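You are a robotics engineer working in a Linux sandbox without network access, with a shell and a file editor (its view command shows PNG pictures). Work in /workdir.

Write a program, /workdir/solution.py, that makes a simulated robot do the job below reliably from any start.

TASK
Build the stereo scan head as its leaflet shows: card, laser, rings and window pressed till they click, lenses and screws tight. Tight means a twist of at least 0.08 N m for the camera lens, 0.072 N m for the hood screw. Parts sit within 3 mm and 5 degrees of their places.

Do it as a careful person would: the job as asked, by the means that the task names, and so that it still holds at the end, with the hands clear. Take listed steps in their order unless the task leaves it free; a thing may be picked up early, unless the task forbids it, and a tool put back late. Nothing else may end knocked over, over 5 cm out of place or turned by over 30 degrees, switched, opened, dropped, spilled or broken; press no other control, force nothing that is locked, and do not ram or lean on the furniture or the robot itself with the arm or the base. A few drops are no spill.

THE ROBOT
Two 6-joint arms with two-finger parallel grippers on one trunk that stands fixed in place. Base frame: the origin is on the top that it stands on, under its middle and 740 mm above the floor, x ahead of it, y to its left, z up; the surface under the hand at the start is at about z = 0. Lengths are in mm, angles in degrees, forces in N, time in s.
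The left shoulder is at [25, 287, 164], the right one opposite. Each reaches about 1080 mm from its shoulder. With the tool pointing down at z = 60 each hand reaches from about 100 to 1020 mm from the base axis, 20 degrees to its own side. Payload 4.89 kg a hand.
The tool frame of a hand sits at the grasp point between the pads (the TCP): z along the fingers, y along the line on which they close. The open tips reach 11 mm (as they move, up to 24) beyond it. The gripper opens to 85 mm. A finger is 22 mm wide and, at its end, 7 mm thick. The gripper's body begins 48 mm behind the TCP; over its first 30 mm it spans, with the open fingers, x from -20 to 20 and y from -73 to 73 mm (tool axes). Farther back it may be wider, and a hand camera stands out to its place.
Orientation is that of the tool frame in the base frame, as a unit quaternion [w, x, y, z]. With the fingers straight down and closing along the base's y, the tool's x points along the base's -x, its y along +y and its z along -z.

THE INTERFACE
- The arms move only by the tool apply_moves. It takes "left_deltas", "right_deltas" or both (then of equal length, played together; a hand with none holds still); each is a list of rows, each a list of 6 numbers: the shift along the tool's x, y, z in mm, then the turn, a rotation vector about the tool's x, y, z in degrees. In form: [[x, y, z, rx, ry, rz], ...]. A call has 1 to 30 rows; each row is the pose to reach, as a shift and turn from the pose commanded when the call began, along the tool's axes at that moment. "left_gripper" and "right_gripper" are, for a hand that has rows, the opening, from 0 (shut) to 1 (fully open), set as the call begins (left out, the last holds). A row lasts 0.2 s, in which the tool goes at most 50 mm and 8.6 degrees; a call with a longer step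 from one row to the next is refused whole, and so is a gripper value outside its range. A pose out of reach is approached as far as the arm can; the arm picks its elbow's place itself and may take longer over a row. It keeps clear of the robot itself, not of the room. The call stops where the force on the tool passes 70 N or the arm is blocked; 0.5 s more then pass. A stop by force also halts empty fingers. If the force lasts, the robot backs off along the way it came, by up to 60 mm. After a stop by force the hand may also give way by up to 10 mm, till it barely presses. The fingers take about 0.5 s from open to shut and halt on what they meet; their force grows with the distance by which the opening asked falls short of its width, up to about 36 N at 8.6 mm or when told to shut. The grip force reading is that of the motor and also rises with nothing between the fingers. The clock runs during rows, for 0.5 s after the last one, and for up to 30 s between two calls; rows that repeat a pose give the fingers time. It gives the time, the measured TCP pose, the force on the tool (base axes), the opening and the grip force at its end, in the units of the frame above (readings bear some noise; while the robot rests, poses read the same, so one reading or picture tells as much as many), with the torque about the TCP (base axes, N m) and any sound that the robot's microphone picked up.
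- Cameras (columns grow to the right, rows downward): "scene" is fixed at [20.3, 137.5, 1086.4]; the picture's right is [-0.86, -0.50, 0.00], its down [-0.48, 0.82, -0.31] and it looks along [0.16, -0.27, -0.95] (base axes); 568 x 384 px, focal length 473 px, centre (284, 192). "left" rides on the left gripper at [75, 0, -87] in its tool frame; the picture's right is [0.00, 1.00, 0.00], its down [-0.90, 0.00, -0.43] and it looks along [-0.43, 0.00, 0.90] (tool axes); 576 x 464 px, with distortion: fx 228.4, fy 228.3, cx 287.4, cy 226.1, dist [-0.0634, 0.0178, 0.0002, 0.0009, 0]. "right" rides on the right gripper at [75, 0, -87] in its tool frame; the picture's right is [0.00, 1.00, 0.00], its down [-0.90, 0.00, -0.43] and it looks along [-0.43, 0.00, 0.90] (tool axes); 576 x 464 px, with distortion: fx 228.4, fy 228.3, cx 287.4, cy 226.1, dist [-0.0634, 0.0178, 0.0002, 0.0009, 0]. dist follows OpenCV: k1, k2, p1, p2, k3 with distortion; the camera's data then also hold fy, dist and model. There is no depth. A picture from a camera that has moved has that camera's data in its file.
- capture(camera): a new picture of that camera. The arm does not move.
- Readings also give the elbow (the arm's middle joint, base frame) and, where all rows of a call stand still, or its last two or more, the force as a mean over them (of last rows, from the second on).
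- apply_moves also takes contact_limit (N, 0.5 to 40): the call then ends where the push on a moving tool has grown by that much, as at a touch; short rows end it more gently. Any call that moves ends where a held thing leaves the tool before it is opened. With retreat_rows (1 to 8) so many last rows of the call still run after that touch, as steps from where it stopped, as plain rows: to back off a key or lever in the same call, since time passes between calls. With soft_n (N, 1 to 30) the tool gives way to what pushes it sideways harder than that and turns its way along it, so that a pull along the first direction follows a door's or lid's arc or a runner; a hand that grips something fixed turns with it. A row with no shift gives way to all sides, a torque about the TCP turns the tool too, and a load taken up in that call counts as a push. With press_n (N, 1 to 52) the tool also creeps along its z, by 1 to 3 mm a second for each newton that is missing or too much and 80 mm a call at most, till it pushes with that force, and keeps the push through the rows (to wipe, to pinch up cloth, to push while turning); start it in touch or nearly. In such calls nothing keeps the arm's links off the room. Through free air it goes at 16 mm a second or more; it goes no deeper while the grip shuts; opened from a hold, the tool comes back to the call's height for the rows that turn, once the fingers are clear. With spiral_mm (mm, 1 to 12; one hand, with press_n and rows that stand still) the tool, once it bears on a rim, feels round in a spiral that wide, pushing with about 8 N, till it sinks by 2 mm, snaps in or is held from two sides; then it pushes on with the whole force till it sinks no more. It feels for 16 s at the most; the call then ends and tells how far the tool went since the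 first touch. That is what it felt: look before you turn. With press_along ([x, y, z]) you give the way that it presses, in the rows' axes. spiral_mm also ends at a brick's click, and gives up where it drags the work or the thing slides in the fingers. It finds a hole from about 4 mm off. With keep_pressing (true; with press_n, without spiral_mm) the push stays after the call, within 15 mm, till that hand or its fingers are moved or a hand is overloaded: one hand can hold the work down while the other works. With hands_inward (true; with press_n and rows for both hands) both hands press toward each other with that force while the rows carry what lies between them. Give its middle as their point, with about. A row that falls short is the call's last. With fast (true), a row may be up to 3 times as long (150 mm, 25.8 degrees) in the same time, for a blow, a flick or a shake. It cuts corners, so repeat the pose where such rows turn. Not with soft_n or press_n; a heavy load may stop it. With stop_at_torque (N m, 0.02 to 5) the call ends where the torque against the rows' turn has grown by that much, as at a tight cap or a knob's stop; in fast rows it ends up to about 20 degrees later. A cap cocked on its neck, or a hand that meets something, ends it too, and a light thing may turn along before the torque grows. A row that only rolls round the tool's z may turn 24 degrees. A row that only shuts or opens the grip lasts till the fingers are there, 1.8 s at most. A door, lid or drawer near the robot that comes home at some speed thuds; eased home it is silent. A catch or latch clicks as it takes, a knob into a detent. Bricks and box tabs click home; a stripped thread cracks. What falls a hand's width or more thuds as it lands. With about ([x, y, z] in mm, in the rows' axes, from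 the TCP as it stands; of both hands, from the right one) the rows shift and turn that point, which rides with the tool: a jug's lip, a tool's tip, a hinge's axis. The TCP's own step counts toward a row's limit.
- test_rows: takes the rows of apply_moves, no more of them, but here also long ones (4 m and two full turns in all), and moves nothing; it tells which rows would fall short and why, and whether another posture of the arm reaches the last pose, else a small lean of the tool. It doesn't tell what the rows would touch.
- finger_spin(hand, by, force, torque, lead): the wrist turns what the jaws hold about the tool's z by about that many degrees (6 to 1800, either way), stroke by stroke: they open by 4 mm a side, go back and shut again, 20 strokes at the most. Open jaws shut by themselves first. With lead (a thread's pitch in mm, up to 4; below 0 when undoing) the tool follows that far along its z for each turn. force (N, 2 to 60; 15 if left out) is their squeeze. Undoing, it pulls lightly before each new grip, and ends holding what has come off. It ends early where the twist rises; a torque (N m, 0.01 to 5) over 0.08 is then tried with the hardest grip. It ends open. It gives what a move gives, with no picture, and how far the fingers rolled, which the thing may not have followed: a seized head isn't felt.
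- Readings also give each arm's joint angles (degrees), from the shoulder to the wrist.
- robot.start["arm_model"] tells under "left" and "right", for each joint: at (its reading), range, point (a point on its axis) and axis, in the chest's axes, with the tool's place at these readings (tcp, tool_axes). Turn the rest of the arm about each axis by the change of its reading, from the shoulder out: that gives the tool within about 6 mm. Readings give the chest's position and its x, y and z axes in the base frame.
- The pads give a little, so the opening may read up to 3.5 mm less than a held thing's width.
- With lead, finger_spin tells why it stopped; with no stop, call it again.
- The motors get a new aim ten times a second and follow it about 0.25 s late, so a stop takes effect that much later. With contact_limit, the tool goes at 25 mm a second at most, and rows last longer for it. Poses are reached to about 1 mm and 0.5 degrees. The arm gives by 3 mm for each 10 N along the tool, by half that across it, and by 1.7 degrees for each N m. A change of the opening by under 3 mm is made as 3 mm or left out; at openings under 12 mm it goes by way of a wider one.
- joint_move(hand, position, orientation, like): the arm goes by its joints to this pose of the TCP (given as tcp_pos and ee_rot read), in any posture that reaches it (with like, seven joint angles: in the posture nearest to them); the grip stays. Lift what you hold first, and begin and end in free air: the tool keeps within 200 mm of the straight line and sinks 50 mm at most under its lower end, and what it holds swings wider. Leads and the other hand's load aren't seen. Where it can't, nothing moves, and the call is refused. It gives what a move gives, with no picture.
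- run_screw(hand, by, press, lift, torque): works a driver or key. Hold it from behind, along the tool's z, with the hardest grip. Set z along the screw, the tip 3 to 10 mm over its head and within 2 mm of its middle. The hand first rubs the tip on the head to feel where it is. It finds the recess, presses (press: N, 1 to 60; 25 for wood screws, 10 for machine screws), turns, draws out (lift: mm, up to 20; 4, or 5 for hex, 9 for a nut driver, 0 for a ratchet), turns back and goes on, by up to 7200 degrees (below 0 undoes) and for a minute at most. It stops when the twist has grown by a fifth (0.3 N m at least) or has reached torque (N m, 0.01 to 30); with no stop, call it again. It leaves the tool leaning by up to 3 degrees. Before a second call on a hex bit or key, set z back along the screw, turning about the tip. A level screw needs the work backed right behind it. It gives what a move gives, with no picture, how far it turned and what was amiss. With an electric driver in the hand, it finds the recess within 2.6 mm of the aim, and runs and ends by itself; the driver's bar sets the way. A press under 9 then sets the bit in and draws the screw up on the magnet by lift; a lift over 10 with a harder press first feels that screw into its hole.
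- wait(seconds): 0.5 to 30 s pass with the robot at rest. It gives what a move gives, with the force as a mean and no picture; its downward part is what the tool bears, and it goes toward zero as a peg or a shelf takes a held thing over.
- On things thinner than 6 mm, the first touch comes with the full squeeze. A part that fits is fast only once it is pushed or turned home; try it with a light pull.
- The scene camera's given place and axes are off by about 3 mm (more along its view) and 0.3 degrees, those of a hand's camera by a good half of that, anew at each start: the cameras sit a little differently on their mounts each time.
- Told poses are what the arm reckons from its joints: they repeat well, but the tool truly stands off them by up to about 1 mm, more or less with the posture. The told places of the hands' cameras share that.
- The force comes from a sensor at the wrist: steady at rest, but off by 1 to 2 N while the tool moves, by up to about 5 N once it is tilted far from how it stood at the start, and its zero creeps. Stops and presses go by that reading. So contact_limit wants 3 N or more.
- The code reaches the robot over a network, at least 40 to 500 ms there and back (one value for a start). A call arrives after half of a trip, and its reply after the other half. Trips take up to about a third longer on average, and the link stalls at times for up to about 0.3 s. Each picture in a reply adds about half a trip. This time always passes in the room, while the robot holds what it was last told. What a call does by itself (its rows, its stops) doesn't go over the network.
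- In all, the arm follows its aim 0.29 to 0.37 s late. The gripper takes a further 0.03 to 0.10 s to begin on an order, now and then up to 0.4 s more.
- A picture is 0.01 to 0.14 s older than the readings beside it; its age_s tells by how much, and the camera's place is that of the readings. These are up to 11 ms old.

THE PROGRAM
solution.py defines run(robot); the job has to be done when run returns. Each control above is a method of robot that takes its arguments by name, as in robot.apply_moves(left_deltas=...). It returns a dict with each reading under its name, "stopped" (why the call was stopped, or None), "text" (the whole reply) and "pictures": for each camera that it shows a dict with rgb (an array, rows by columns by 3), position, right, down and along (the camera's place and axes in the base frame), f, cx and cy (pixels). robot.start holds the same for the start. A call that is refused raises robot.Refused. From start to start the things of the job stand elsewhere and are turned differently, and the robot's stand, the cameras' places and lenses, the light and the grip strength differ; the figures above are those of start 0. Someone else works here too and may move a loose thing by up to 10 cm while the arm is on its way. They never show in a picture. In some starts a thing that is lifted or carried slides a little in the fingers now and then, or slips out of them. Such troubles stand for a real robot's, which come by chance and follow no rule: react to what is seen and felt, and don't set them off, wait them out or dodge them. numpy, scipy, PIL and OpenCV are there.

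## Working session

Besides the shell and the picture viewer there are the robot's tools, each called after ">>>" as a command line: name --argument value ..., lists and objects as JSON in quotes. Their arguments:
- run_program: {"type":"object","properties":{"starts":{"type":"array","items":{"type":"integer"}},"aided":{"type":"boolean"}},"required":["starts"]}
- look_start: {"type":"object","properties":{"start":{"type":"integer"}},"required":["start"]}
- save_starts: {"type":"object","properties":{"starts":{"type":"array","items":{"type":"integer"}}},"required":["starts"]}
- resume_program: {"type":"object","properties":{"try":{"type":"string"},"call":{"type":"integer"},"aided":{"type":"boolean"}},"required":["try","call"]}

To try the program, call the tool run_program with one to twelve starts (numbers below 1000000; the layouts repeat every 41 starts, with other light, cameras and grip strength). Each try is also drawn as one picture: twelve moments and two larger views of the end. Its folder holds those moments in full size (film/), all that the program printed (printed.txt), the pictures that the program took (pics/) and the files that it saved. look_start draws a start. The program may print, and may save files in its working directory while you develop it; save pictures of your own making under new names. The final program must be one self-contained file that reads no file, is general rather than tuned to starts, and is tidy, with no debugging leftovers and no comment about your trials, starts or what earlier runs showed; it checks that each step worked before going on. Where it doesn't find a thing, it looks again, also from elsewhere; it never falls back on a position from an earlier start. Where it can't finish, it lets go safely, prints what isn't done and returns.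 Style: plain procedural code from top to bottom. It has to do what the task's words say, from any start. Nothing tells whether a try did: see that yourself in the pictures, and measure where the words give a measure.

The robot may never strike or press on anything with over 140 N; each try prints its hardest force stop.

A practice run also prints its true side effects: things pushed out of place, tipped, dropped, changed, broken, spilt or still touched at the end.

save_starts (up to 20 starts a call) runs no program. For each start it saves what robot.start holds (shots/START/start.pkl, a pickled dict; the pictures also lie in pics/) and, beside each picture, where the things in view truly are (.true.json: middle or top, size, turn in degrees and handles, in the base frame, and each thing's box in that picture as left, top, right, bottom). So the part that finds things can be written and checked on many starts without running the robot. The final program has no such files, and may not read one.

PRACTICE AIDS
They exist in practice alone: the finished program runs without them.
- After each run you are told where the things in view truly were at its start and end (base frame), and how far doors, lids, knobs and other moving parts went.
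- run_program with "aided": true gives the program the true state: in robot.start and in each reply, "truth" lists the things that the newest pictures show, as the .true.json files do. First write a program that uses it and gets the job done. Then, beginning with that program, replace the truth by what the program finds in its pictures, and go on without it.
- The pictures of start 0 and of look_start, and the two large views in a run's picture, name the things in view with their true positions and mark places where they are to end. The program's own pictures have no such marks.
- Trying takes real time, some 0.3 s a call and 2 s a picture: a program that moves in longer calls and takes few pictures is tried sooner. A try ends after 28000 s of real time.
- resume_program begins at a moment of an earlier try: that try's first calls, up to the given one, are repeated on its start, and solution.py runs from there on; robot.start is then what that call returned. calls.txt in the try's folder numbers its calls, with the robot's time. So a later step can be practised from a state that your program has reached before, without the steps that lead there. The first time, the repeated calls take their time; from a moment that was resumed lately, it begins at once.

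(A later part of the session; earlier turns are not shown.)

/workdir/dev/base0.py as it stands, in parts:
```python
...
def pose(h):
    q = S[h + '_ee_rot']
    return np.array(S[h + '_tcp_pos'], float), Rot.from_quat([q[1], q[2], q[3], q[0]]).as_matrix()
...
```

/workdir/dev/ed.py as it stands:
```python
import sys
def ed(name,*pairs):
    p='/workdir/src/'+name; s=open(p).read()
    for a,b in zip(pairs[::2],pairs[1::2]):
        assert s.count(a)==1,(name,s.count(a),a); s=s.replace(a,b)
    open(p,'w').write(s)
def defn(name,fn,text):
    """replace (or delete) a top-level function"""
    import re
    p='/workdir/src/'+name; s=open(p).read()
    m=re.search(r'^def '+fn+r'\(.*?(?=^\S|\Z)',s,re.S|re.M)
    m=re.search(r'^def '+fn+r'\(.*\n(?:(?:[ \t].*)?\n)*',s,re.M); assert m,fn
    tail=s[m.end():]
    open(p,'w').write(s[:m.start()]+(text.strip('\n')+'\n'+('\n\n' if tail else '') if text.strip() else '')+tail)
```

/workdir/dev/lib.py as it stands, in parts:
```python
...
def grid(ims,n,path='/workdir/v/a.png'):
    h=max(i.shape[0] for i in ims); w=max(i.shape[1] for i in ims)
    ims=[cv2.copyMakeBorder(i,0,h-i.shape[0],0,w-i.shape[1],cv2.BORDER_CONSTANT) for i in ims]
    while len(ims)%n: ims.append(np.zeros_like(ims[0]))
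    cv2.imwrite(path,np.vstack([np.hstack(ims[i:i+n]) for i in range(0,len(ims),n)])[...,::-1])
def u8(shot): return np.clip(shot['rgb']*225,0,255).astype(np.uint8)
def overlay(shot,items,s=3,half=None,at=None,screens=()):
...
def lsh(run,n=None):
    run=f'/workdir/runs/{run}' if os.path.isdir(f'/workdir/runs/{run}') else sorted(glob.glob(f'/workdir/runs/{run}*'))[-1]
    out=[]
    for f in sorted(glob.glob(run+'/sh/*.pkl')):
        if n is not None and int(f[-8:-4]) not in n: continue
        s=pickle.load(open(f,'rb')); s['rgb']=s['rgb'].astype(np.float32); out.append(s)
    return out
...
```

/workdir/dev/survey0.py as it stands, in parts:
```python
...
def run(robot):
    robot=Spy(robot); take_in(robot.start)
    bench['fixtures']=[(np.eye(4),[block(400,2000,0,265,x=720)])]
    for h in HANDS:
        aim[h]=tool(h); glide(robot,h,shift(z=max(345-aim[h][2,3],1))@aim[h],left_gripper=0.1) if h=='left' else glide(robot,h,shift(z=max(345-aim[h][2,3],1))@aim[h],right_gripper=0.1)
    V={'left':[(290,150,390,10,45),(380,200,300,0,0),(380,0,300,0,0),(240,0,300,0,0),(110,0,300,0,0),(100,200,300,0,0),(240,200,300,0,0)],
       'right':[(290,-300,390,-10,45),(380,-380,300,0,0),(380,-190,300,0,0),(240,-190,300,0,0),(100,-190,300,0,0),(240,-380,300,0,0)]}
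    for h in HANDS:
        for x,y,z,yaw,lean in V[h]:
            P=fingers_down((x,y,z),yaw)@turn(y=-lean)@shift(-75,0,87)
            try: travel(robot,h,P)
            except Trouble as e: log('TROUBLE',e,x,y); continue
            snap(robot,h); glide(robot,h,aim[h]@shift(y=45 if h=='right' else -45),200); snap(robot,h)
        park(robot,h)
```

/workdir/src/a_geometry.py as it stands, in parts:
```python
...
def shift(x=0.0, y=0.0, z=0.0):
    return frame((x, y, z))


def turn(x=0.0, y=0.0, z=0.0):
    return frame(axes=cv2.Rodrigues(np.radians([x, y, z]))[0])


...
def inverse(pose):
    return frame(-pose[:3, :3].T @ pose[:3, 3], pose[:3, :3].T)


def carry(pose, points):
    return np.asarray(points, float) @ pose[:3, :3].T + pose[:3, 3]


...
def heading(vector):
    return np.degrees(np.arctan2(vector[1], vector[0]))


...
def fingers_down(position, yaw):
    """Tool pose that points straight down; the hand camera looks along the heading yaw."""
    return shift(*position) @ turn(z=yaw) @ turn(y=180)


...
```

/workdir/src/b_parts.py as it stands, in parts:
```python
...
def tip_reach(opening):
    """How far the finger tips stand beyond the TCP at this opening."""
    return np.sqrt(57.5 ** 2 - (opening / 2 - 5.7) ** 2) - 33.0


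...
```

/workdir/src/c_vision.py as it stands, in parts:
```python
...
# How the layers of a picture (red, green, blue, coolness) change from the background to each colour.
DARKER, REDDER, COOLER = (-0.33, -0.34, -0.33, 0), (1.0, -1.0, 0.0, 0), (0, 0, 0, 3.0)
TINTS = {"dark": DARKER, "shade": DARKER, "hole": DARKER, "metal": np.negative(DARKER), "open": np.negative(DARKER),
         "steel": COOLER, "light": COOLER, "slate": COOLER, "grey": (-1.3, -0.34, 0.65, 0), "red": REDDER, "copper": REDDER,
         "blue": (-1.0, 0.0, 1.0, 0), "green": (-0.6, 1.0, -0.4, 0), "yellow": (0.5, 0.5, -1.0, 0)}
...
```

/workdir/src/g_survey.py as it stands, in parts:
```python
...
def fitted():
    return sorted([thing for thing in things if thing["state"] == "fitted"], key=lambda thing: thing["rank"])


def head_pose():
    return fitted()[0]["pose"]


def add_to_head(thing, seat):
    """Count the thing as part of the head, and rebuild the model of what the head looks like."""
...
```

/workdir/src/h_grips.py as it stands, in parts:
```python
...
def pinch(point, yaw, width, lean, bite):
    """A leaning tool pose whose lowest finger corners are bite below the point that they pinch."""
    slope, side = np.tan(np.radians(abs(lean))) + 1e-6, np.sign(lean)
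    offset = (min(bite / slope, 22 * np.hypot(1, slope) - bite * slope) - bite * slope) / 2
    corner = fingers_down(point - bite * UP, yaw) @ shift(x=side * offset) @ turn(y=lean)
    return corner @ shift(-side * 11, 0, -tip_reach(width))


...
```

View /workdir/v/a.png

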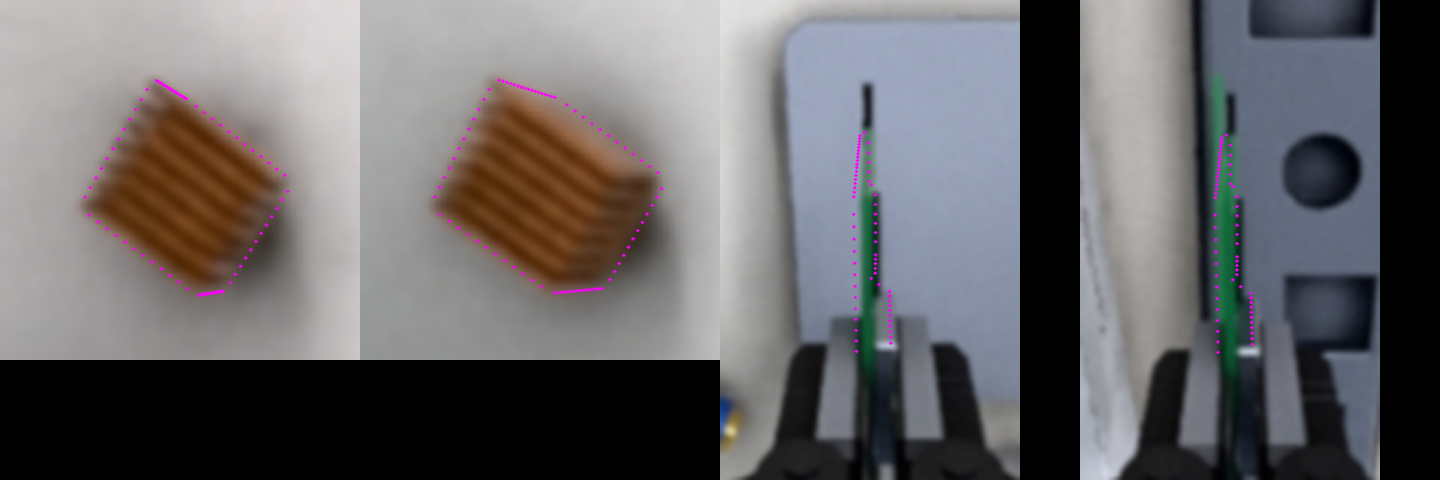

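```bash
cd /workdir && python - <<'EOF'
exec(open('/workdir/dev/ed.py').read())
ed('c_vision.py','"red": REDDER, "copper": REDDER,','"red": (1.0, -1.0, 0.0, 0), "copper": (0.8, 0, -0.8, 0),','DARKER, REDDER, COOLER = (-0.33, -0.34, -0.33, 0), (1.0, -1.0, 0.0, 0), (0, 0, 0, 3.0)','DARKER, COOLER = (-0.33, -0.34, -0.33, 0), (0, 0, 0, 3.0)')
EOF
python dev/p3.py 2,5,7,10,13,14,16,19 sink,driver | cut -c1-120 | paste - - -
cat > dev/t.py <<'EOF'
exec(open('/workdir/dev/lib.py').read())
S=lsh('023',range(66,90)); grid([u8(S[1]),u8(S[-2]),u8(S[-1])],3)
EOF
python dev/t.py
```

```text
== 2	sink     1.8s 0.85/0.79*1|-1 0.83/0.78*1|89 0.76/0.34@455,-64 0.71/0.35@449,21	driver   0.4s 0.90/0.74*1|-180 0.79/0.41@451,34
== 5	sink     1.4s 0.81/0.83*1|90 0.81/0.83*1|90 0.80/0.83*1|180 0.82/0.31@421,-54	driver   0.3s 0.89/0.76*3|179 0.82/0.40@429,38
== 7	sink     1.3s 0.91/0.90*1|-179 0.90/0.90*1|91 0.76/0.49@423,-120 0.75/0.46@423,-120	driver   0.3s 0.90/0.78*1|180 0.80/0.42@414,-28
== 10	sink     1.4s 0.81/0.81*1|89 0.80/0.81*1|179 0.67/0.41@473,-22 0.67/0.41@473,-22	driver   0.3s 0.84/0.72*2|180 0.72/0.45@472,-15
== 13	sink     1.3s 0.83/0.82*1|90 0.82/0.81*1|-1 0.75/0.33@468,25 0.75/0.33@479,-59	driver   0.3s 0.91/0.75*2|-180 0.83/0.47@475,32
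== 14	sink     1.3s 0.80/0.89*2|180 0.79/0.89*2|-0 0.79/0.89*2|-90 0.74/0.38@468,-34	driver   0.3s 0.85/0.75*2|-180 0.78/0.45@457,58
== 16	sink     1.4s 0.86/0.91*1|179 0.83/0.91*1|89 0.66/0.46@405,229 0.56/0.46@405,229	driver   0.3s 0.90/0.74*2|180 0.79/0.41@426,56
== 19	sink     1.3s 0.81/0.84*2|-2 0.81/0.84*2|88 0.67/0.38@483,-28 0.71/0.34@483,-19	driver   0.3s 0.84/0.76*2|-180 0.76/0.39@485,-12
```

View /workdir/v/a.png

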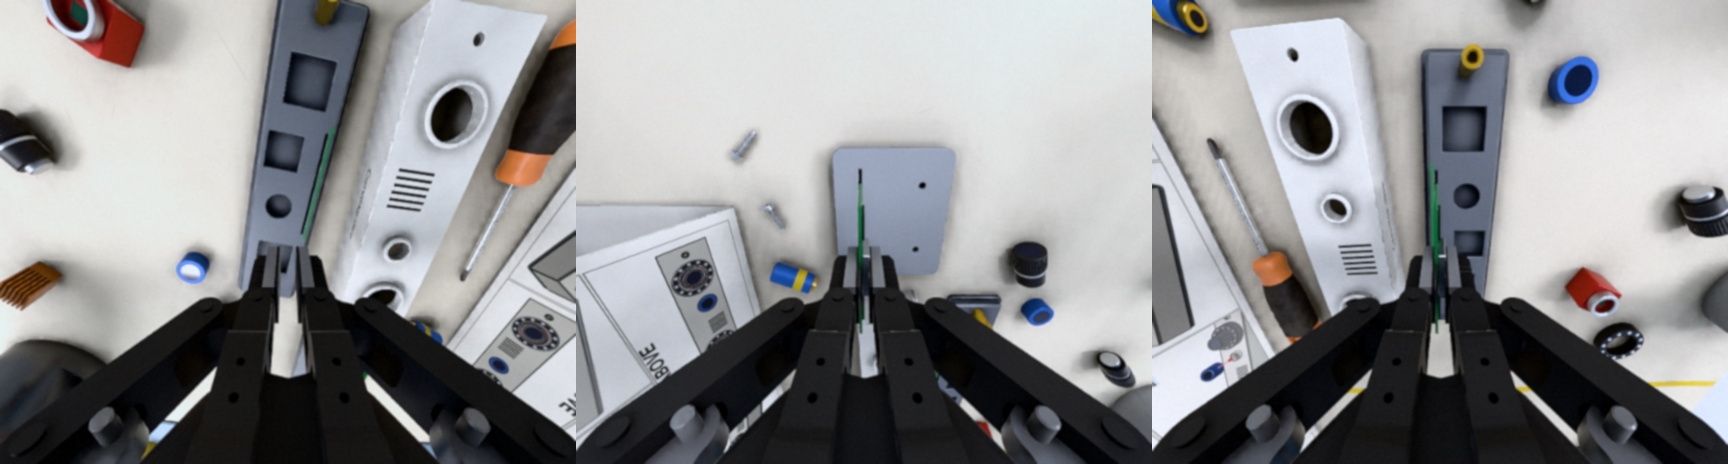

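>>> run_program --starts '[8]' --aided true

```text
start 8: the program crashed; ended at 1016 s after 454 calls; force stops 0; side effects: none; picture: runs/024_start8/film.png
truly, at the start (base frame, mm): scan head chassis middle [320.0, -96.0, 23.0], turned -91.0 degrees; copper heat sink middle [88.0, -236.0, 17.0], turned 144.0 degrees; camera module middle [248.0, 71.0, 18.0], turned -16.0 degrees; camera module middle [191.0, -19.0, 18.0], turned 64.0 degrees; scan head hood middle [405.0, -100.0, 25.0], turned -87.0 degrees; circuit card middle [435.0, -304.0, 22.0], turned -89.0 degrees; laser module middle [500.0, -240.0, 10.0], turned 157.0 degrees; camera lens middle [279.0, -256.0, 13.0], turned 112.0 degrees; camera lens middle [116.0, -101.0, 13.0], turned -50.0 degrees; hood screw middle [526.0, -360.0, 3.0], turned -134.0 degrees; lamp ring middle [535.0, 195.0, 6.0], turned -47.0 degrees; hood screw middle [511.0, -300.0, 3.0], turned -179.0 degrees; lamp ring middle [128.0, 69.0, 6.0], turned 146.0 degrees; laser window middle [246.0, -193.0, 8.0], turned -149.0 degrees; scan head leaflet middle [642.0, -100.0, 133.0], turned -90.0 degrees; cross screwdriver middle [496.0, -64.0, 15.0], turned -82.0 degrees
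truly, at the end (base frame, mm): scan head chassis middle [315.0, -92.0, 23.0], turned -93.0 degrees; camera module middle [312.0, -160.0, 24.0], turned -92.0 degrees; camera module middle [318.0, -24.0, 24.0], turned -3.0 degrees; scan head hood middle [315.0, -93.0, 32.0], turned -92.0 degrees; camera lens middle [279.0, -256.0, 13.0], turned 112.0 degrees; camera lens middle [116.0, -101.0, 13.0], turned -50.0 degrees; hood screw middle [311.0, -196.0, 40.0], turned -47.0 degrees; lamp ring middle [535.0, 195.0, 6.0], turned -47.0 degrees; hood screw middle [529.0, -291.0, 3.0], turned -132.0 degrees; lamp ring middle [128.0, 69.0, 6.0], turned 146.0 degrees; laser window middle [246.0, -193.0, 8.0], turned -149.0 degrees; card and screw holder middle [412.0, -304.0, 8.0], turned -89.0 degrees; scan head leaflet middle [642.0, -100.0, 133.0], turned -90.0 degrees; cross screwdriver middle [496.0, -64.0, 15.0], turned -82.0 degrees; roller middle [383.0, -615.0, 27.0], turned 0.0 degrees; roller middle [323.0, -615.0, 27.0], turned 0.0 degrees
the left hand missed the screw
the left hand missed the screw
the left hand missed the screw
the left hand missed the screw
the left hand missed the screw
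the left hand missed the screw
the left hand missed the screw
the left hand missed the screw
the left hand missed the screw
the left hand missed the screw
the left hand missed the screw
the left hand missed the screw
the left hand missed the screw
the left hand missed the screw
the left hand missed the screw
the left hand missed the screw
Traceback (most recent call last):
  File "solution.py", line 11, in run
    log('=====',i,kind,robot.n); do_step(robot,kind,seat); save_state(robot,f'{i}')
                                 ~~~~~~~^^^^^^^^^^^^^^^^^
  File "/workdir/src/k_job.py", line 47, in do_step
    raise Trouble(f"the {kind} could not be fitted")
<run_path>.Trouble: the screw could not be fitted
```

```bash
cd /workdir && dev/sm 024 150 | sed -n '18,200p'
```

```text
 > fitted card True -0.82
===== 1 sink 99
 > way sink left 58.77 True 41 0.0
 > close sink [0.83 0.86 0.83] 0.86 [ -0.76 -0.4 0. 0. 0. -87.48]
 > ribs 0.13 0.02
 > short -0.1
 TRUE held sink off in tool axes [ 0.7 -0.1 -0.2] tilt 0 believed 0.3
 > grasp sink [0.83 0.71 0.36 0.85 0.15 0.28 0.68] 46 [ 0.93 0.17 -1.36 0.01 -2.92 0.24]
 TRUE held sink off in tool axes [ 0.1 -0. 0.2] tilt 1 believed 0.2
 > grasp sink [1.03 0.85 0.45 0.93 0.95 0.42 0.89] 54 [-0.03 0.05 -0.18 -0.01 -1.77 0.06]
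 > head 0.98 1 416 [ 0.61 1.23 0. 0. 0. -0.1 ]
 > first contact sink [-0.04 0.06 0. ]
 > top -0.62
 > fitted sink True -0.62
===== 2 laser 123
 > way laser left 30.49 False 36 0.0
 > close laser [0.82 0.32 0.81 0.81 0.21 0.13] 0.93 [ 0. -0.22 -1.85 -0.47 -0. 0. ]
 > short -0.54
 TRUE held laser off in tool axes [ 0.8 0.5 -0.3] tilt 90 believed 89.7
 > grasp laser [0.89 0.88 0.14 0.2 0.39 0.85 0.72] 40 [-0.29 -0.11 0.47 0.01 -0.23 -0.28]
 TRUE held laser off in tool axes [ 0.4 -0.2 -0.2] tilt 45 believed 45.1
 > grasp laser [0.66 0.52 0.17 0.21 0.07 0.4 0.29] 43 [ 0.5 -0.18 0.05 0.02 -0.9 -0.4 ]
 TRUE held laser off in tool axes [ 0.6 -0.1 -0.2] tilt 45 believed 45.2
 > grasp laser [0.62 0.44 0.12 0.37 0.23 0.31 0.36] 101 [ 0.63 -0.17 0.04 0.02 -0.37 -0.42]
 > handover [-0.63 0.02 -0.63 -0.22 -0.09 0.15]
 TRUE held laser off in tool axes [ 1.3 0.7 -0.1] tilt 1 believed 0.3
 > grasp laser [0.79 0.68 0.56 0.72 0.04 0.46 0. ] 45 [ 1.02 0.01 0.56 0.03 0.16 -0. ]
 > head 0.87 1 410 [ 0.12 -0.84 0. 0. 0. -0.05]
 > first contact laser [0.07 0.32 7.56]
 > after spiral [7.77 5.62 0.96]
 > pressed 25 False [ 8.57 5.42 -0.74]
 > pressed 34 False [ 8.77 5.22 -1.94]
 > top 0.08
 > fitted laser False 0.08
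===== 3 module 163
 > way module right 59.24 True 44.6 0.0
 > close module [0.79 0.79] 0.79 [ 0.03 -0.14 0. 0. 0. 1.2 ]
 > short -0.25
 TRUE held module off in tool axes [ 0.1 0.2 -0.4] tilt 0 believed 0.0
 > grasp module [0.91 0.85 0.43 0.84 0.02 0.46 0.83] 54 [ 0. -0.02 -0.49 0. -1.32 0. ]
 TRUE held module off in tool axes [ 0.7 0. -0.6] tilt 0 believed 0.4
 > grasp module [0.71 0.56 0.16 0.23 0.66 0.5 0.59] 56 [-0.47 -0.02 -0.59 0.01 0.34 -0. ]
 > head 0.64 7 268 [-5.41 -2.73 0. 0. 0. -0.59]
 > first contact module [ 0.54 0.1 -0.2 ]
 > top 0.08
 > fitted module True 0.08
===== 4 module 184
 > way module right 59.59 True 44.6 0.0
 > close module [0.8 0.8] 0.79 [ 0.26 0.47 0. 0. 0. -0.68]
 > short 0.05
 TRUE held module off in tool axes [-0.3 0.4 0. ] tilt 0 believed 0.2
 > grasp module [0.92 0.68 0.48 0.84 0.15 0.37 0.82] 54 [-0.26 -0.11 -0.3 0.06 -1.21 -0.12]
 TRUE held module off in tool axes [-0.4 -0.2 -0.7] tilt 0 believed 0.2
 > grasp module [0.67 0.54 0.14 0.21 0.65 0.38 0.61] 54 [-0.54 -0.02 -0.36 -0. -0.36 0.02]
 > head 0.92 1 184 [ 0.01 -0.69 0. 0. 0. 0.02]
 > first contact module [0.51 0.27 7.3 ]
 > after spiral [ 0.81 2.37 -0.1 ]
 > top 0.28
 > fitted module True 0.28
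===== 5 hood 207
 > way hood right 59.79 True 74 0.0
 > close hood [0.95 0.45 0.76 0.37 0.78 0.46] 1.0 [ 0.12 -0.58 0. 0. 0. 0.02]
 > short -0.47
 TRUE held hood off in tool axes [0.2 0.1 0.3] tilt 0 believed 0.3
 > grasp hood [0.85 0.72 0.38 0.55 0.54 0.23 0.37] 318 [ 0.71 -0.27 -0.37 -0.23 0.29 -0.52]
 TRUE held hood off in tool axes [ 0.8 -0.1 0.2] tilt 0 believed 0.3
 > grasp hood [0.75 0.69 0.37 0.49 0.49 0.32 0.4 ] 316 [ 0.15 -0.23 -0.18 -0.18 -0.12 -0.49]
 > head 0.73 7 88 [-2.08 -3.07 0. 0. 0. -1.48]
 > first contact hood [ 0.82 -0.09 36.4 ]
 > after spiral [1.52 0.01 2.8 ]
 > after spiral [ 2.02 -2.49 1. ]
 > top -0.82
 > fitted hood True -0.82
===== 6 screw 233
 > way screw right 31.95 False 21 0.0
 > close screw [0.85 0.6 0.86 0.69 0.55 0.39] 0.94 [ 0.08 0.98 0.67 1.85 0. -0.23]
 > short -1.01
 TRUE held screw off in tool axes [-1. 0.9 -1.5] tilt 84 believed 83.0
 > grasp screw [0.08 0. 0. 0. 0. 0. 0. ] 0 [-0. -0. 0. 0. 0. -0.]
 TRUE held screw off in tool axes [-0.6 0.2 -1.1] tilt 46 believed 45.1
 > grasp screw [0.08 0. 0. 0. 0. 0. 0. ] 0 [ 0. -0. 0. -0. -0. 0.]
 TRUE held screw off in tool axes [-0.6 0.5 -1.1] tilt 46 believed 45.1
 > grasp screw [0.35 0.12 0. 0.28 0.15 0.13 0.4 ] 18 [ 0.17 0.01 0.53 -0. -9.19 -0.02]
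 > handover [-0.02 -0.07 0.21 -0.03 0.21 -0.11]
 TRUE held screw off in tool axes [ 0.4 0.5 -0.3] tilt 1 believed 0.0
 > grasp screw [0.69 0.56 0.37 0.39 0.56 0.41 0.47] 20 [-0.55 -0.04 -0.26 0.04 -1.08 0. ]
 > head 0.84 7 279 [2.35 1.15 0. 0. 0. 1.52]
 > first contact screw [-0.23 -0.01 4.11]
 > top 0.17
#325 829.7 finger_spin {'hand': 'left', 'by': 70, 'torque': 0.11, 'lead': 0.01} l:[309.9, -195.7, 77.2] F[-0.7, 0.1, -0.4] w12.8 | fingers rolled: 1.0
 > spin 29 it turns too hard, or the strokes slip, at about 0.01 N m
 > top -0.22
 > fitted screw False -0.22
===== 7 screw 331
 > way screw left 29.85 False 21 0.0
 > close screw [0.84 0.73 0.83 0.68 0.57 0.3 ] 0.91 [ 0.2 0.53 1.59 -0.91 0. 0.11]
 > short -0.81
 > TROUBLE the left hand missed the screw
 > way screw left 29.44 False 21 0.0
 > close screw [0. 0. 0.74 0.62 0.23 0.16 0.11 0. ] 0.95 [ 0.26 13.93 2.15 -35.84 -0. 4.4 ]
 > way screw left 28.57 False 21 20.0
 > close screw [0.7 0.62 0.74 0.47 0.33 0.2 ] 0.92 [-0.25 1.59 -2.05 10.5 0. -1.29]
 > way screw left 28.87 False 21 20.0
 > close screw [0.76 0.65 0.78 0.42 0.4 0.24 0.14 0.08 0.08] 0.92 [-0.04 -0.1 -0.36 -0.8 -0. 0.1 ]
 > short 7.07
 > TROUBLE the left hand missed the screw
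 > way screw left 28.94 False 21 20.0
 > close screw [0.74 0.73 0.73 0.72 0.72 0.5 0.39 0.39 0.32 0.25] 0.9 [ 0.01 0.23 0.11 0.8 0. -0.1 ]
 > short 7.0
 > TROUBLE the left hand missed the screw
 > way screw left 28.94 False 21 20.0
 > close screw [0.72 0.71 0.76 0.76 0.73 0.48 0.38 0.31 0.28 0.24] 0.91 [ 0.11 -0.54 0.86 -2.05 -0. 0.25]
 > short 7.17
 > TROUBLE the left hand missed the screw
 > way screw left 28.94 False 21 20.0
 > close screw [0.73 0.71 0.77 0.44 0.43 0.12] 0.9 [ 0. 0.35 0. -0.26 0. 0.03]
 > short 7.3
 > TROUBLE the left hand missed the screw
 > way screw left 28.94 False 21 20.0
 > close screw [0.73 0.69 0.75 0.75 0.65 0.49 0.44 0.42 0.4 0.33] 0.79 [ 0.34 0.22 2.78 3.07 0. -0.38]
 > short 7.14
 > TROUBLE the left hand missed the screw
 > way screw left 28.94 False 21 20.0
 > close screw [0.68 0.69 0.75 0.75 0.71 0.5 0.37 0.28 0.17 0.17 0.1 0.09 0.02 0. ] 0.9 [-0.43 -0.37 -3.52 -1.4 -0. 0.17]
 > short 7.21
 > TROUBLE the left hand missed the screw
 > way screw left 28.94 False 21 20.0
 > close screw [0.76 0.71 0.78 0.44 0.37 0.23 0.22 0.08 0.08 0.07] 0.92 [-0.02 -0.01 -0.2 -0.81 -0. 0.1 ]
 > short 7.33
 > TROUBLE the left hand missed the screw
 > way screw left 28.94 False 21 20.0
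 > close screw [0.79 0.71 0.79 0.79 0.7 0.5 0.43 0.34 0.31 0.2 ] 0.9 [-0.03 0.55 -0.23 3.98 -0. -0.49]
 > short 7.04
 > TROUBLE the left hand missed the screw
 > way screw left 28.94 False 21 20.0
 > close screw [0.8 0.7 0.79 0.44 0.33 0.21 0.21 0.2 0.05 0.05] 0.9 [ 0.05 -0.61 0.39 -3.15 -0. 0.39]
 > short 7.34
 > TROUBLE the left hand missed the screw
 > way screw left 28.94 False 21 20.0
 > close screw [0.8 0.68 0.79 0.41 0.35 0.1 ] 0.92 [-0.01 -0.1 -0.04 -1.19 0. 0.15]
 > short 7.04
 > TROUBLE the left hand missed the screw
 > way screw left 28.94 False 21 20.0
 > close screw [0.75 0.7 0.74 0.74 0.72 0.45 0.44 0.32 0.28 0.25] 0.9 [ 0.01 0.29 0.09 2.02 0. -0.25]
 > short 7.26
 > TROUBLE the left hand missed the screw
 > way screw left 28.94 False 21 20.0
 > close screw [0.8 0.7 0.8 0.42 0.41 0.15] 0.91 [ 0.05 -0.04 0.43 -1.13 0. 0.14]
 > short 7.12
 > TROUBLE the left hand missed the screw
 > way screw left 28.94 False 21 20.0
 > close screw [0.74 0.71 0.78 0.47 0.45 0.07] 0.91 [-0.02 -0.14 -0.17 -0.56 0. 0.07]
 > short 7.2
 > TROUBLE the left hand missed the screw
 > way screw left 28.94 False 21 20.0
 > close screw [0.78 0.71 0.78 0.78 0.74 0.43 0.42 0.26 0.18 0.13] 0.91 [ 0.05 -0. 0.44 -0.37 0. 0.05]
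 > short 7.37
 > TROUBLE the left hand missed the screw
 > way screw left 28.94 False 21 20.0
 > close screw [0.79 0.69 0.75 0.75 0.68 0.52 0.43 0.29 0.27 0.26 0.23 0.09 0.08] 0.92 [-0.04 0.12 -0.34 0.23 0. -0.03]
 > short 7.38
 > TROUBLE the left hand missed the screw
```

```bash
cd /workdir && dev/lg 024 330 | awk '/^#(14[6-9]|15[0-8]|20[0-1]|22[2-7]|26[5-9]|270|32[1-6]|33[5-9]|34[0-1]|35[0-3]) /' | sed 's/right_gripper/g/; s/left_gripper/g/'
```

```text
#146 278.9 {'right': 21} r:[315.5, -115.7, 105.3] F[0.1, 0.9, -0.5] w20.0  
#147 snap right by line_up
#148 280.6 {'right': 2} r:[314.5, -116.0, 81.3] F[0.4, 0.4, -0.1] w20.0  
#149 282.0 {'right': 3, 'contact_limit': 4} r:[314.9, -116.0, 71.2] F[0.1, 0.4, -0.1] w20.0  
#150 283.6 {'right': 6, 'contact_limit': 4} r:[315.0, -116.0, 66.9] F[0.5, 0.7, 0.8] w20.0 stopped in row 4 (right hand) TOUCH
#151 301.1 {'right': 3, 'press_n': 10, 'spiral_mm': 3.5} r:[322.9, -110.3, 60.1] F[-2.5, 2.2, 4.6] w20.0  | the right tool went since the first touch: [7.7, 5.5, -7.1] 
#152 303.1 {'right': 6, 'press_n': 2} r:[322.7, -110.7, 60.3] F[-0.6, 1.4, 2.8] w20.0  
#153 305.9 {'right': 10, 'press_n': 25} r:[324.5, -111.1, 58.2] F[0.9, -1.3, 23.8] w20.0  
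#154 308.0 {'right': 6, 'press_n': 2} r:[323.5, -110.9, 58.6] F[1.3, 0.7, 2.9] w20.0  
#155 310.9 {'right': 10, 'press_n': 34} r:[325.1, -111.1, 56.4] F[-1.6, -2.5, 32.3] w20.0  
#156 312.9 {'right': 6, 'press_n': 2} r:[323.7, -111.1, 57.4] F[1.5, 0.9, 3.4] w20.0  
#157 314.6 {'right': 1, 'g': 0.3176470588235294} r:[323.5, -111.2, 57.5] F[0.1, 0.8, -0.4] w27.6  
#158 315.8 {'right': 2} r:[323.2, -110.9, 64.8] F[0.2, 1.2, -0.7] w27.6  
#200 399.5 {'right': 6, 'press_n': 2} r:[319.3, -20.6, 43.8] F[-0.5, 0.1, 2.3] w28.8  
#201 400.7 {'right': 1, 'g': 0.42117647058823526} r:[319.4, -20.6, 42.8] F[0.6, 0.3, -0.7] w35.6  
#222 432.1 {'right': 20, 'contact_limit': 4} r:[314.0, -88.3, 79.6] F[-0.1, 1.4, -1.3] w58.0 stopped in row 6 (right hand) TOUCH
#223 439.7 {'right': 3, 'press_n': 10, 'spiral_mm': 3.5} r:[314.6, -88.3, 46.0] F[0.2, 0.8, -0.1] w58.0  | the right tool went since the first touch: [1.0, -0.3, -5.2] | stopped in row 3 (right hand): it sank and bears again, or is held from two sides; the commanded pose is now the measured one 
#224 441.8 {'right': 6, 'press_n': 2} r:[314.7, -88.2, 46.0] F[0.0, 1.3, -0.3] w58.0  
#225 459.2 {'right': 3, 'press_n': 10, 'spiral_mm': 3.5} r:[315.7, -89.6, 43.8] F[1.8, 5.5, 5.1] w58.0  | the right tool went since the first touch: [0.8, -1.4, -2.0] 
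#226 461.3 {'right': 6, 'press_n': 2} r:[315.2, -90.7, 44.2] F[0.3, 4.5, 0.1] w58.0  
#227 462.5 {'right': 1, 'g': 0.7647058823529411} r:[315.2, -90.7, 43.1] F[0.4, 1.5, -0.1] w65.2  
#265 531.1 {'left': 1} l:[310.3, -194.8, 75.5] F[-0.5, -0.5, -0.6] w15.6  
#266 532.4 {'left': 2} l:[310.3, -194.8, 75.4] F[-0.4, -0.8, -0.1] w15.6  
#267 539.7 finger_spin {'hand': 'left', 'by': 70, 'torque': 0.11, 'lead': 0.01} l:[310.1, -194.7, 75.1] F[-0.3, -0.3, -0.3] w14.8  | fingers rolled: 70.0 | strokes: 2 
#268 541.3 {'left': 4} l:[310.0, -194.7, 76.0] F[-0.8, -0.5, -0.9] w14.8  
#269 548.9 finger_spin {'hand': 'left', 'by': 70, 'torque': 0.11, 'lead': 0.01} l:[310.3, -194.6, 75.7] F[-0.9, 0.2, -0.7] w14.8  | fingers rolled: 70.0 | strokes: 2 
#270 550.6 {'left': 4} l:[310.1, -195.7, 75.1] F[-1.0, -0.4, -0.2] w14.8  
#321 799.3 finger_spin {'hand': 'left', 'by': 70, 'torque': 0.11, 'lead': 0.01} l:[311.0, -194.6, 74.9] F[-0.3, -0.3, -0.5] w14.4  | fingers rolled: 70.0 | strokes: 2 
#322 801.0 {'left': 4} l:[309.4, -195.2, 74.9] F[0.1, 0.1, -0.8] w14.4  
#323 808.6 finger_spin {'hand': 'left', 'by': 70, 'torque': 0.11, 'lead': 0.01} l:[310.1, -195.8, 75.1] F[-0.5, 0.2, -0.5] w14.4  | fingers rolled: 70.0 | strokes: 2 
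#324 810.2 {'left': 4} l:[310.1, -195.2, 75.7] F[-0.1, 0.0, -0.4] w14.4  
#325 829.7 finger_spin {'hand': 'left', 'by': 70, 'torque': 0.11, 'lead': 0.01} l:[309.9, -195.7, 77.2] F[-0.7, 0.1, -0.4] w12.8  | fingers rolled: 1.0 | strokes: 3 | stopped: it turns too hard, or the strokes slip, at about 0.01 N m STOP:it turns too hard, or the strokes slip, at about 0.01 N m
#326 830.8 {'left': 1} l:[309.6, -195.6, 85.5] F[-0.5, 0.0, -0.7] w12.8  
#335 845.2 {'left': 1} l:[507.7, -291.1, 67.5] F[-0.2, 0.2, -0.4] w20.8  
#336 847.6 {'left': 5, 'contact_limit': 5} l:[507.6, -291.1, 30.6] F[-0.5, -0.2, -0.3] w20.8  
#337 849.3 {'left': 4, 'contact_limit': 3} l:[507.5, -291.1, 24.2] F[-0.3, 0.6, -0.1] w20.8  
#338 850.3 {'left': 1} l:[507.5, -291.1, 24.2] F[-0.7, 0.3, -0.3] w20.8  
#339 851.5 {'left': 1, 'g': 0.0} l:[507.5, -291.3, 26.9] F[-0.2, -1.6, 3.5] w0.0  
#340 853.2 {'left': 1, 'g': 0.24705882352941178} l:[507.6, -291.1, 28.3] F[-0.9, -0.3, 2.8] w20.8  
#341 854.9 {'left': 4} l:[507.5, -290.9, 72.3] F[0.2, -0.2, -0.9] w20.8  
#350 snap left by approach
#351 867.9 {'left': 1} l:[495.5, -264.2, 59.1] F[-0.8, 0.1, 0.1] w20.8  
#352 870.5 {'left': 5, 'contact_limit': 5} l:[505.5, -272.0, 26.5] F[-0.8, -0.3, 1.0] w20.8 stopped in row 5 (left hand) TOUCH
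#353 871.9 {'left': 5, 'contact_limit': 3} l:[505.5, -271.9, 26.5] F[-0.7, -0.4, 0.8] w20.8 stopped in row 3 (left hand) TOUCH
```

```bash
cd /workdir && cat > dev/hv.py <<'EOF'
exec(open('/workdir/dev/lib.py').read())
def restore(s):
    mount.update(s['mount']); things[:]=[dict(t) for t in s['things']]
    F=fitted()
    if F: add_to_head(F[-1],F[-1]['seat'])
def true_head(s):
    t=[u for u in s['truth'] if u['name'] in('scan head chassis',)]
    return t and (t[0]['centre'][:2],t[0]['yaw'])
if __name__=='__main__':
    ims=[]
    for s in lsh(sys.argv[1]):
        if s['by']=='line_up' and (len(sys.argv)<3 or str(s['n']) in sys.argv[2].split(',')):
            restore(s); pose,share,count=fit(MODELS['head'],head_pose(),[s],(3,3,0,0,0,2),reaches=(7,4,2.5,2),screens=s['load'])
            print(s['n'],round(share,2),count,pose[:2,3],round(heading(pose[:3,0]),1),true_head(s))
            ims.append(overlay(s,[(MODELS['head'],pose)],s=2,half=(150,170),screens=s['load']))
    grid(ims[:6],3)
EOF
python dev/hv.py 024 | tail -6; grep -n "by line_up" runs/024_start8/log.txt | cut -d' ' -f1 | tr '\n' ' '
cat > dev/t.py <<'EOF'
exec(open('/workdir/dev/lib.py').read())
for lean in (-40,-20,0,20,40):
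    P=pinch(np.array([0,0,10.]),0,20,lean,8); print(lean,carry(P,[(11,0,tip_reach(20)),(-11,0,tip_reach(20))]).round(1).tolist(),carry(inverse(P),(0,0,10))-(0,0,tip_reach(20)))
EOF
python dev/t.py
```

```text
113 0.98 416 [320.26 -96.33] -91.4 ([320.0, -96.0], -91.0)
147 0.87 410 [319.42 -96.43] -91.4 ([320.0, -96.0], -91.0)
174 0.63 268 [316.83 -90.95] -92.0 ([317.0, -90.0], -92.0)
195 0.92 184 [316.13 -90.93] -92.0 ([317.0, -90.0], -92.0)
218 0.69 105 [315.32 -88.91] -92.3 ([316.0, -89.0], -92.0)
257 0.84 350 [314.13 -91.15] -91.9 ([316.0, -91.0], -92.0)
114:#87 155:#113 207:#147 250:#174 284:#195 321:#218 380:#257 -40 [[-15.4, 0.0, -12.1], [1.4, 0.0, 2.0]] [-15.06   0.    -7.04]
-20 [[-11.9, 0.0, -5.5], [8.8, 0.0, 2.0]] [ -5.47   0.   -10.53]
0 [[-11.0, 0.0, 2.0], [11.0, 0.0, 2.0]] [-0.  0. -8.]
20 [[-8.8, 0.0, 2.0], [11.9, 0.0, -5.5]] [  5.47   0.   -10.53]
40 [[-1.4, 0.0, 2.0], [15.4, 0.0, -12.1]] [15.06  0.   -7.04]
```

```bash
cd /workdir && python dev/hv.py 024 174,218,257 >/dev/null; python - <<'EOF'
exec(open('/workdir/dev/ed.py').read())
ed('h_grips.py','''    corner = fingers_down(point - bite * UP, yaw) @ shift(x=side * offset) @ turn(y=lean)
    return corner @ shift(-side * 11, 0, -tip_reach(width))''','''    corner = fingers_down(point - bite * UP, yaw) @ shift(x=-side * offset) @ turn(y=lean)
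    return corner @ shift(side * 11, 0, -tip_reach(width))''')
EOF
python dev/t.py
```

```text
-40 [[-1.4, 0.0, 2.0], [15.4, 0.0, 16.1]] [ 4.78  0.   -5.22]
-20 [[-8.8, 0.0, 2.0], [11.9, 0.0, 9.5]] [ 0.    0.   -4.51]
0 [[-11.0, 0.0, 2.0], [11.0, 0.0, 2.0]] [-0.  0. -8.]
20 [[-11.9, 0.0, 9.5], [8.8, 0.0, 2.0]] [-0.    0.   -4.51]
40 [[-15.4, 0.0, 16.1], [1.4, 0.0, 2.0]] [-4.78  0.   -5.22]
```

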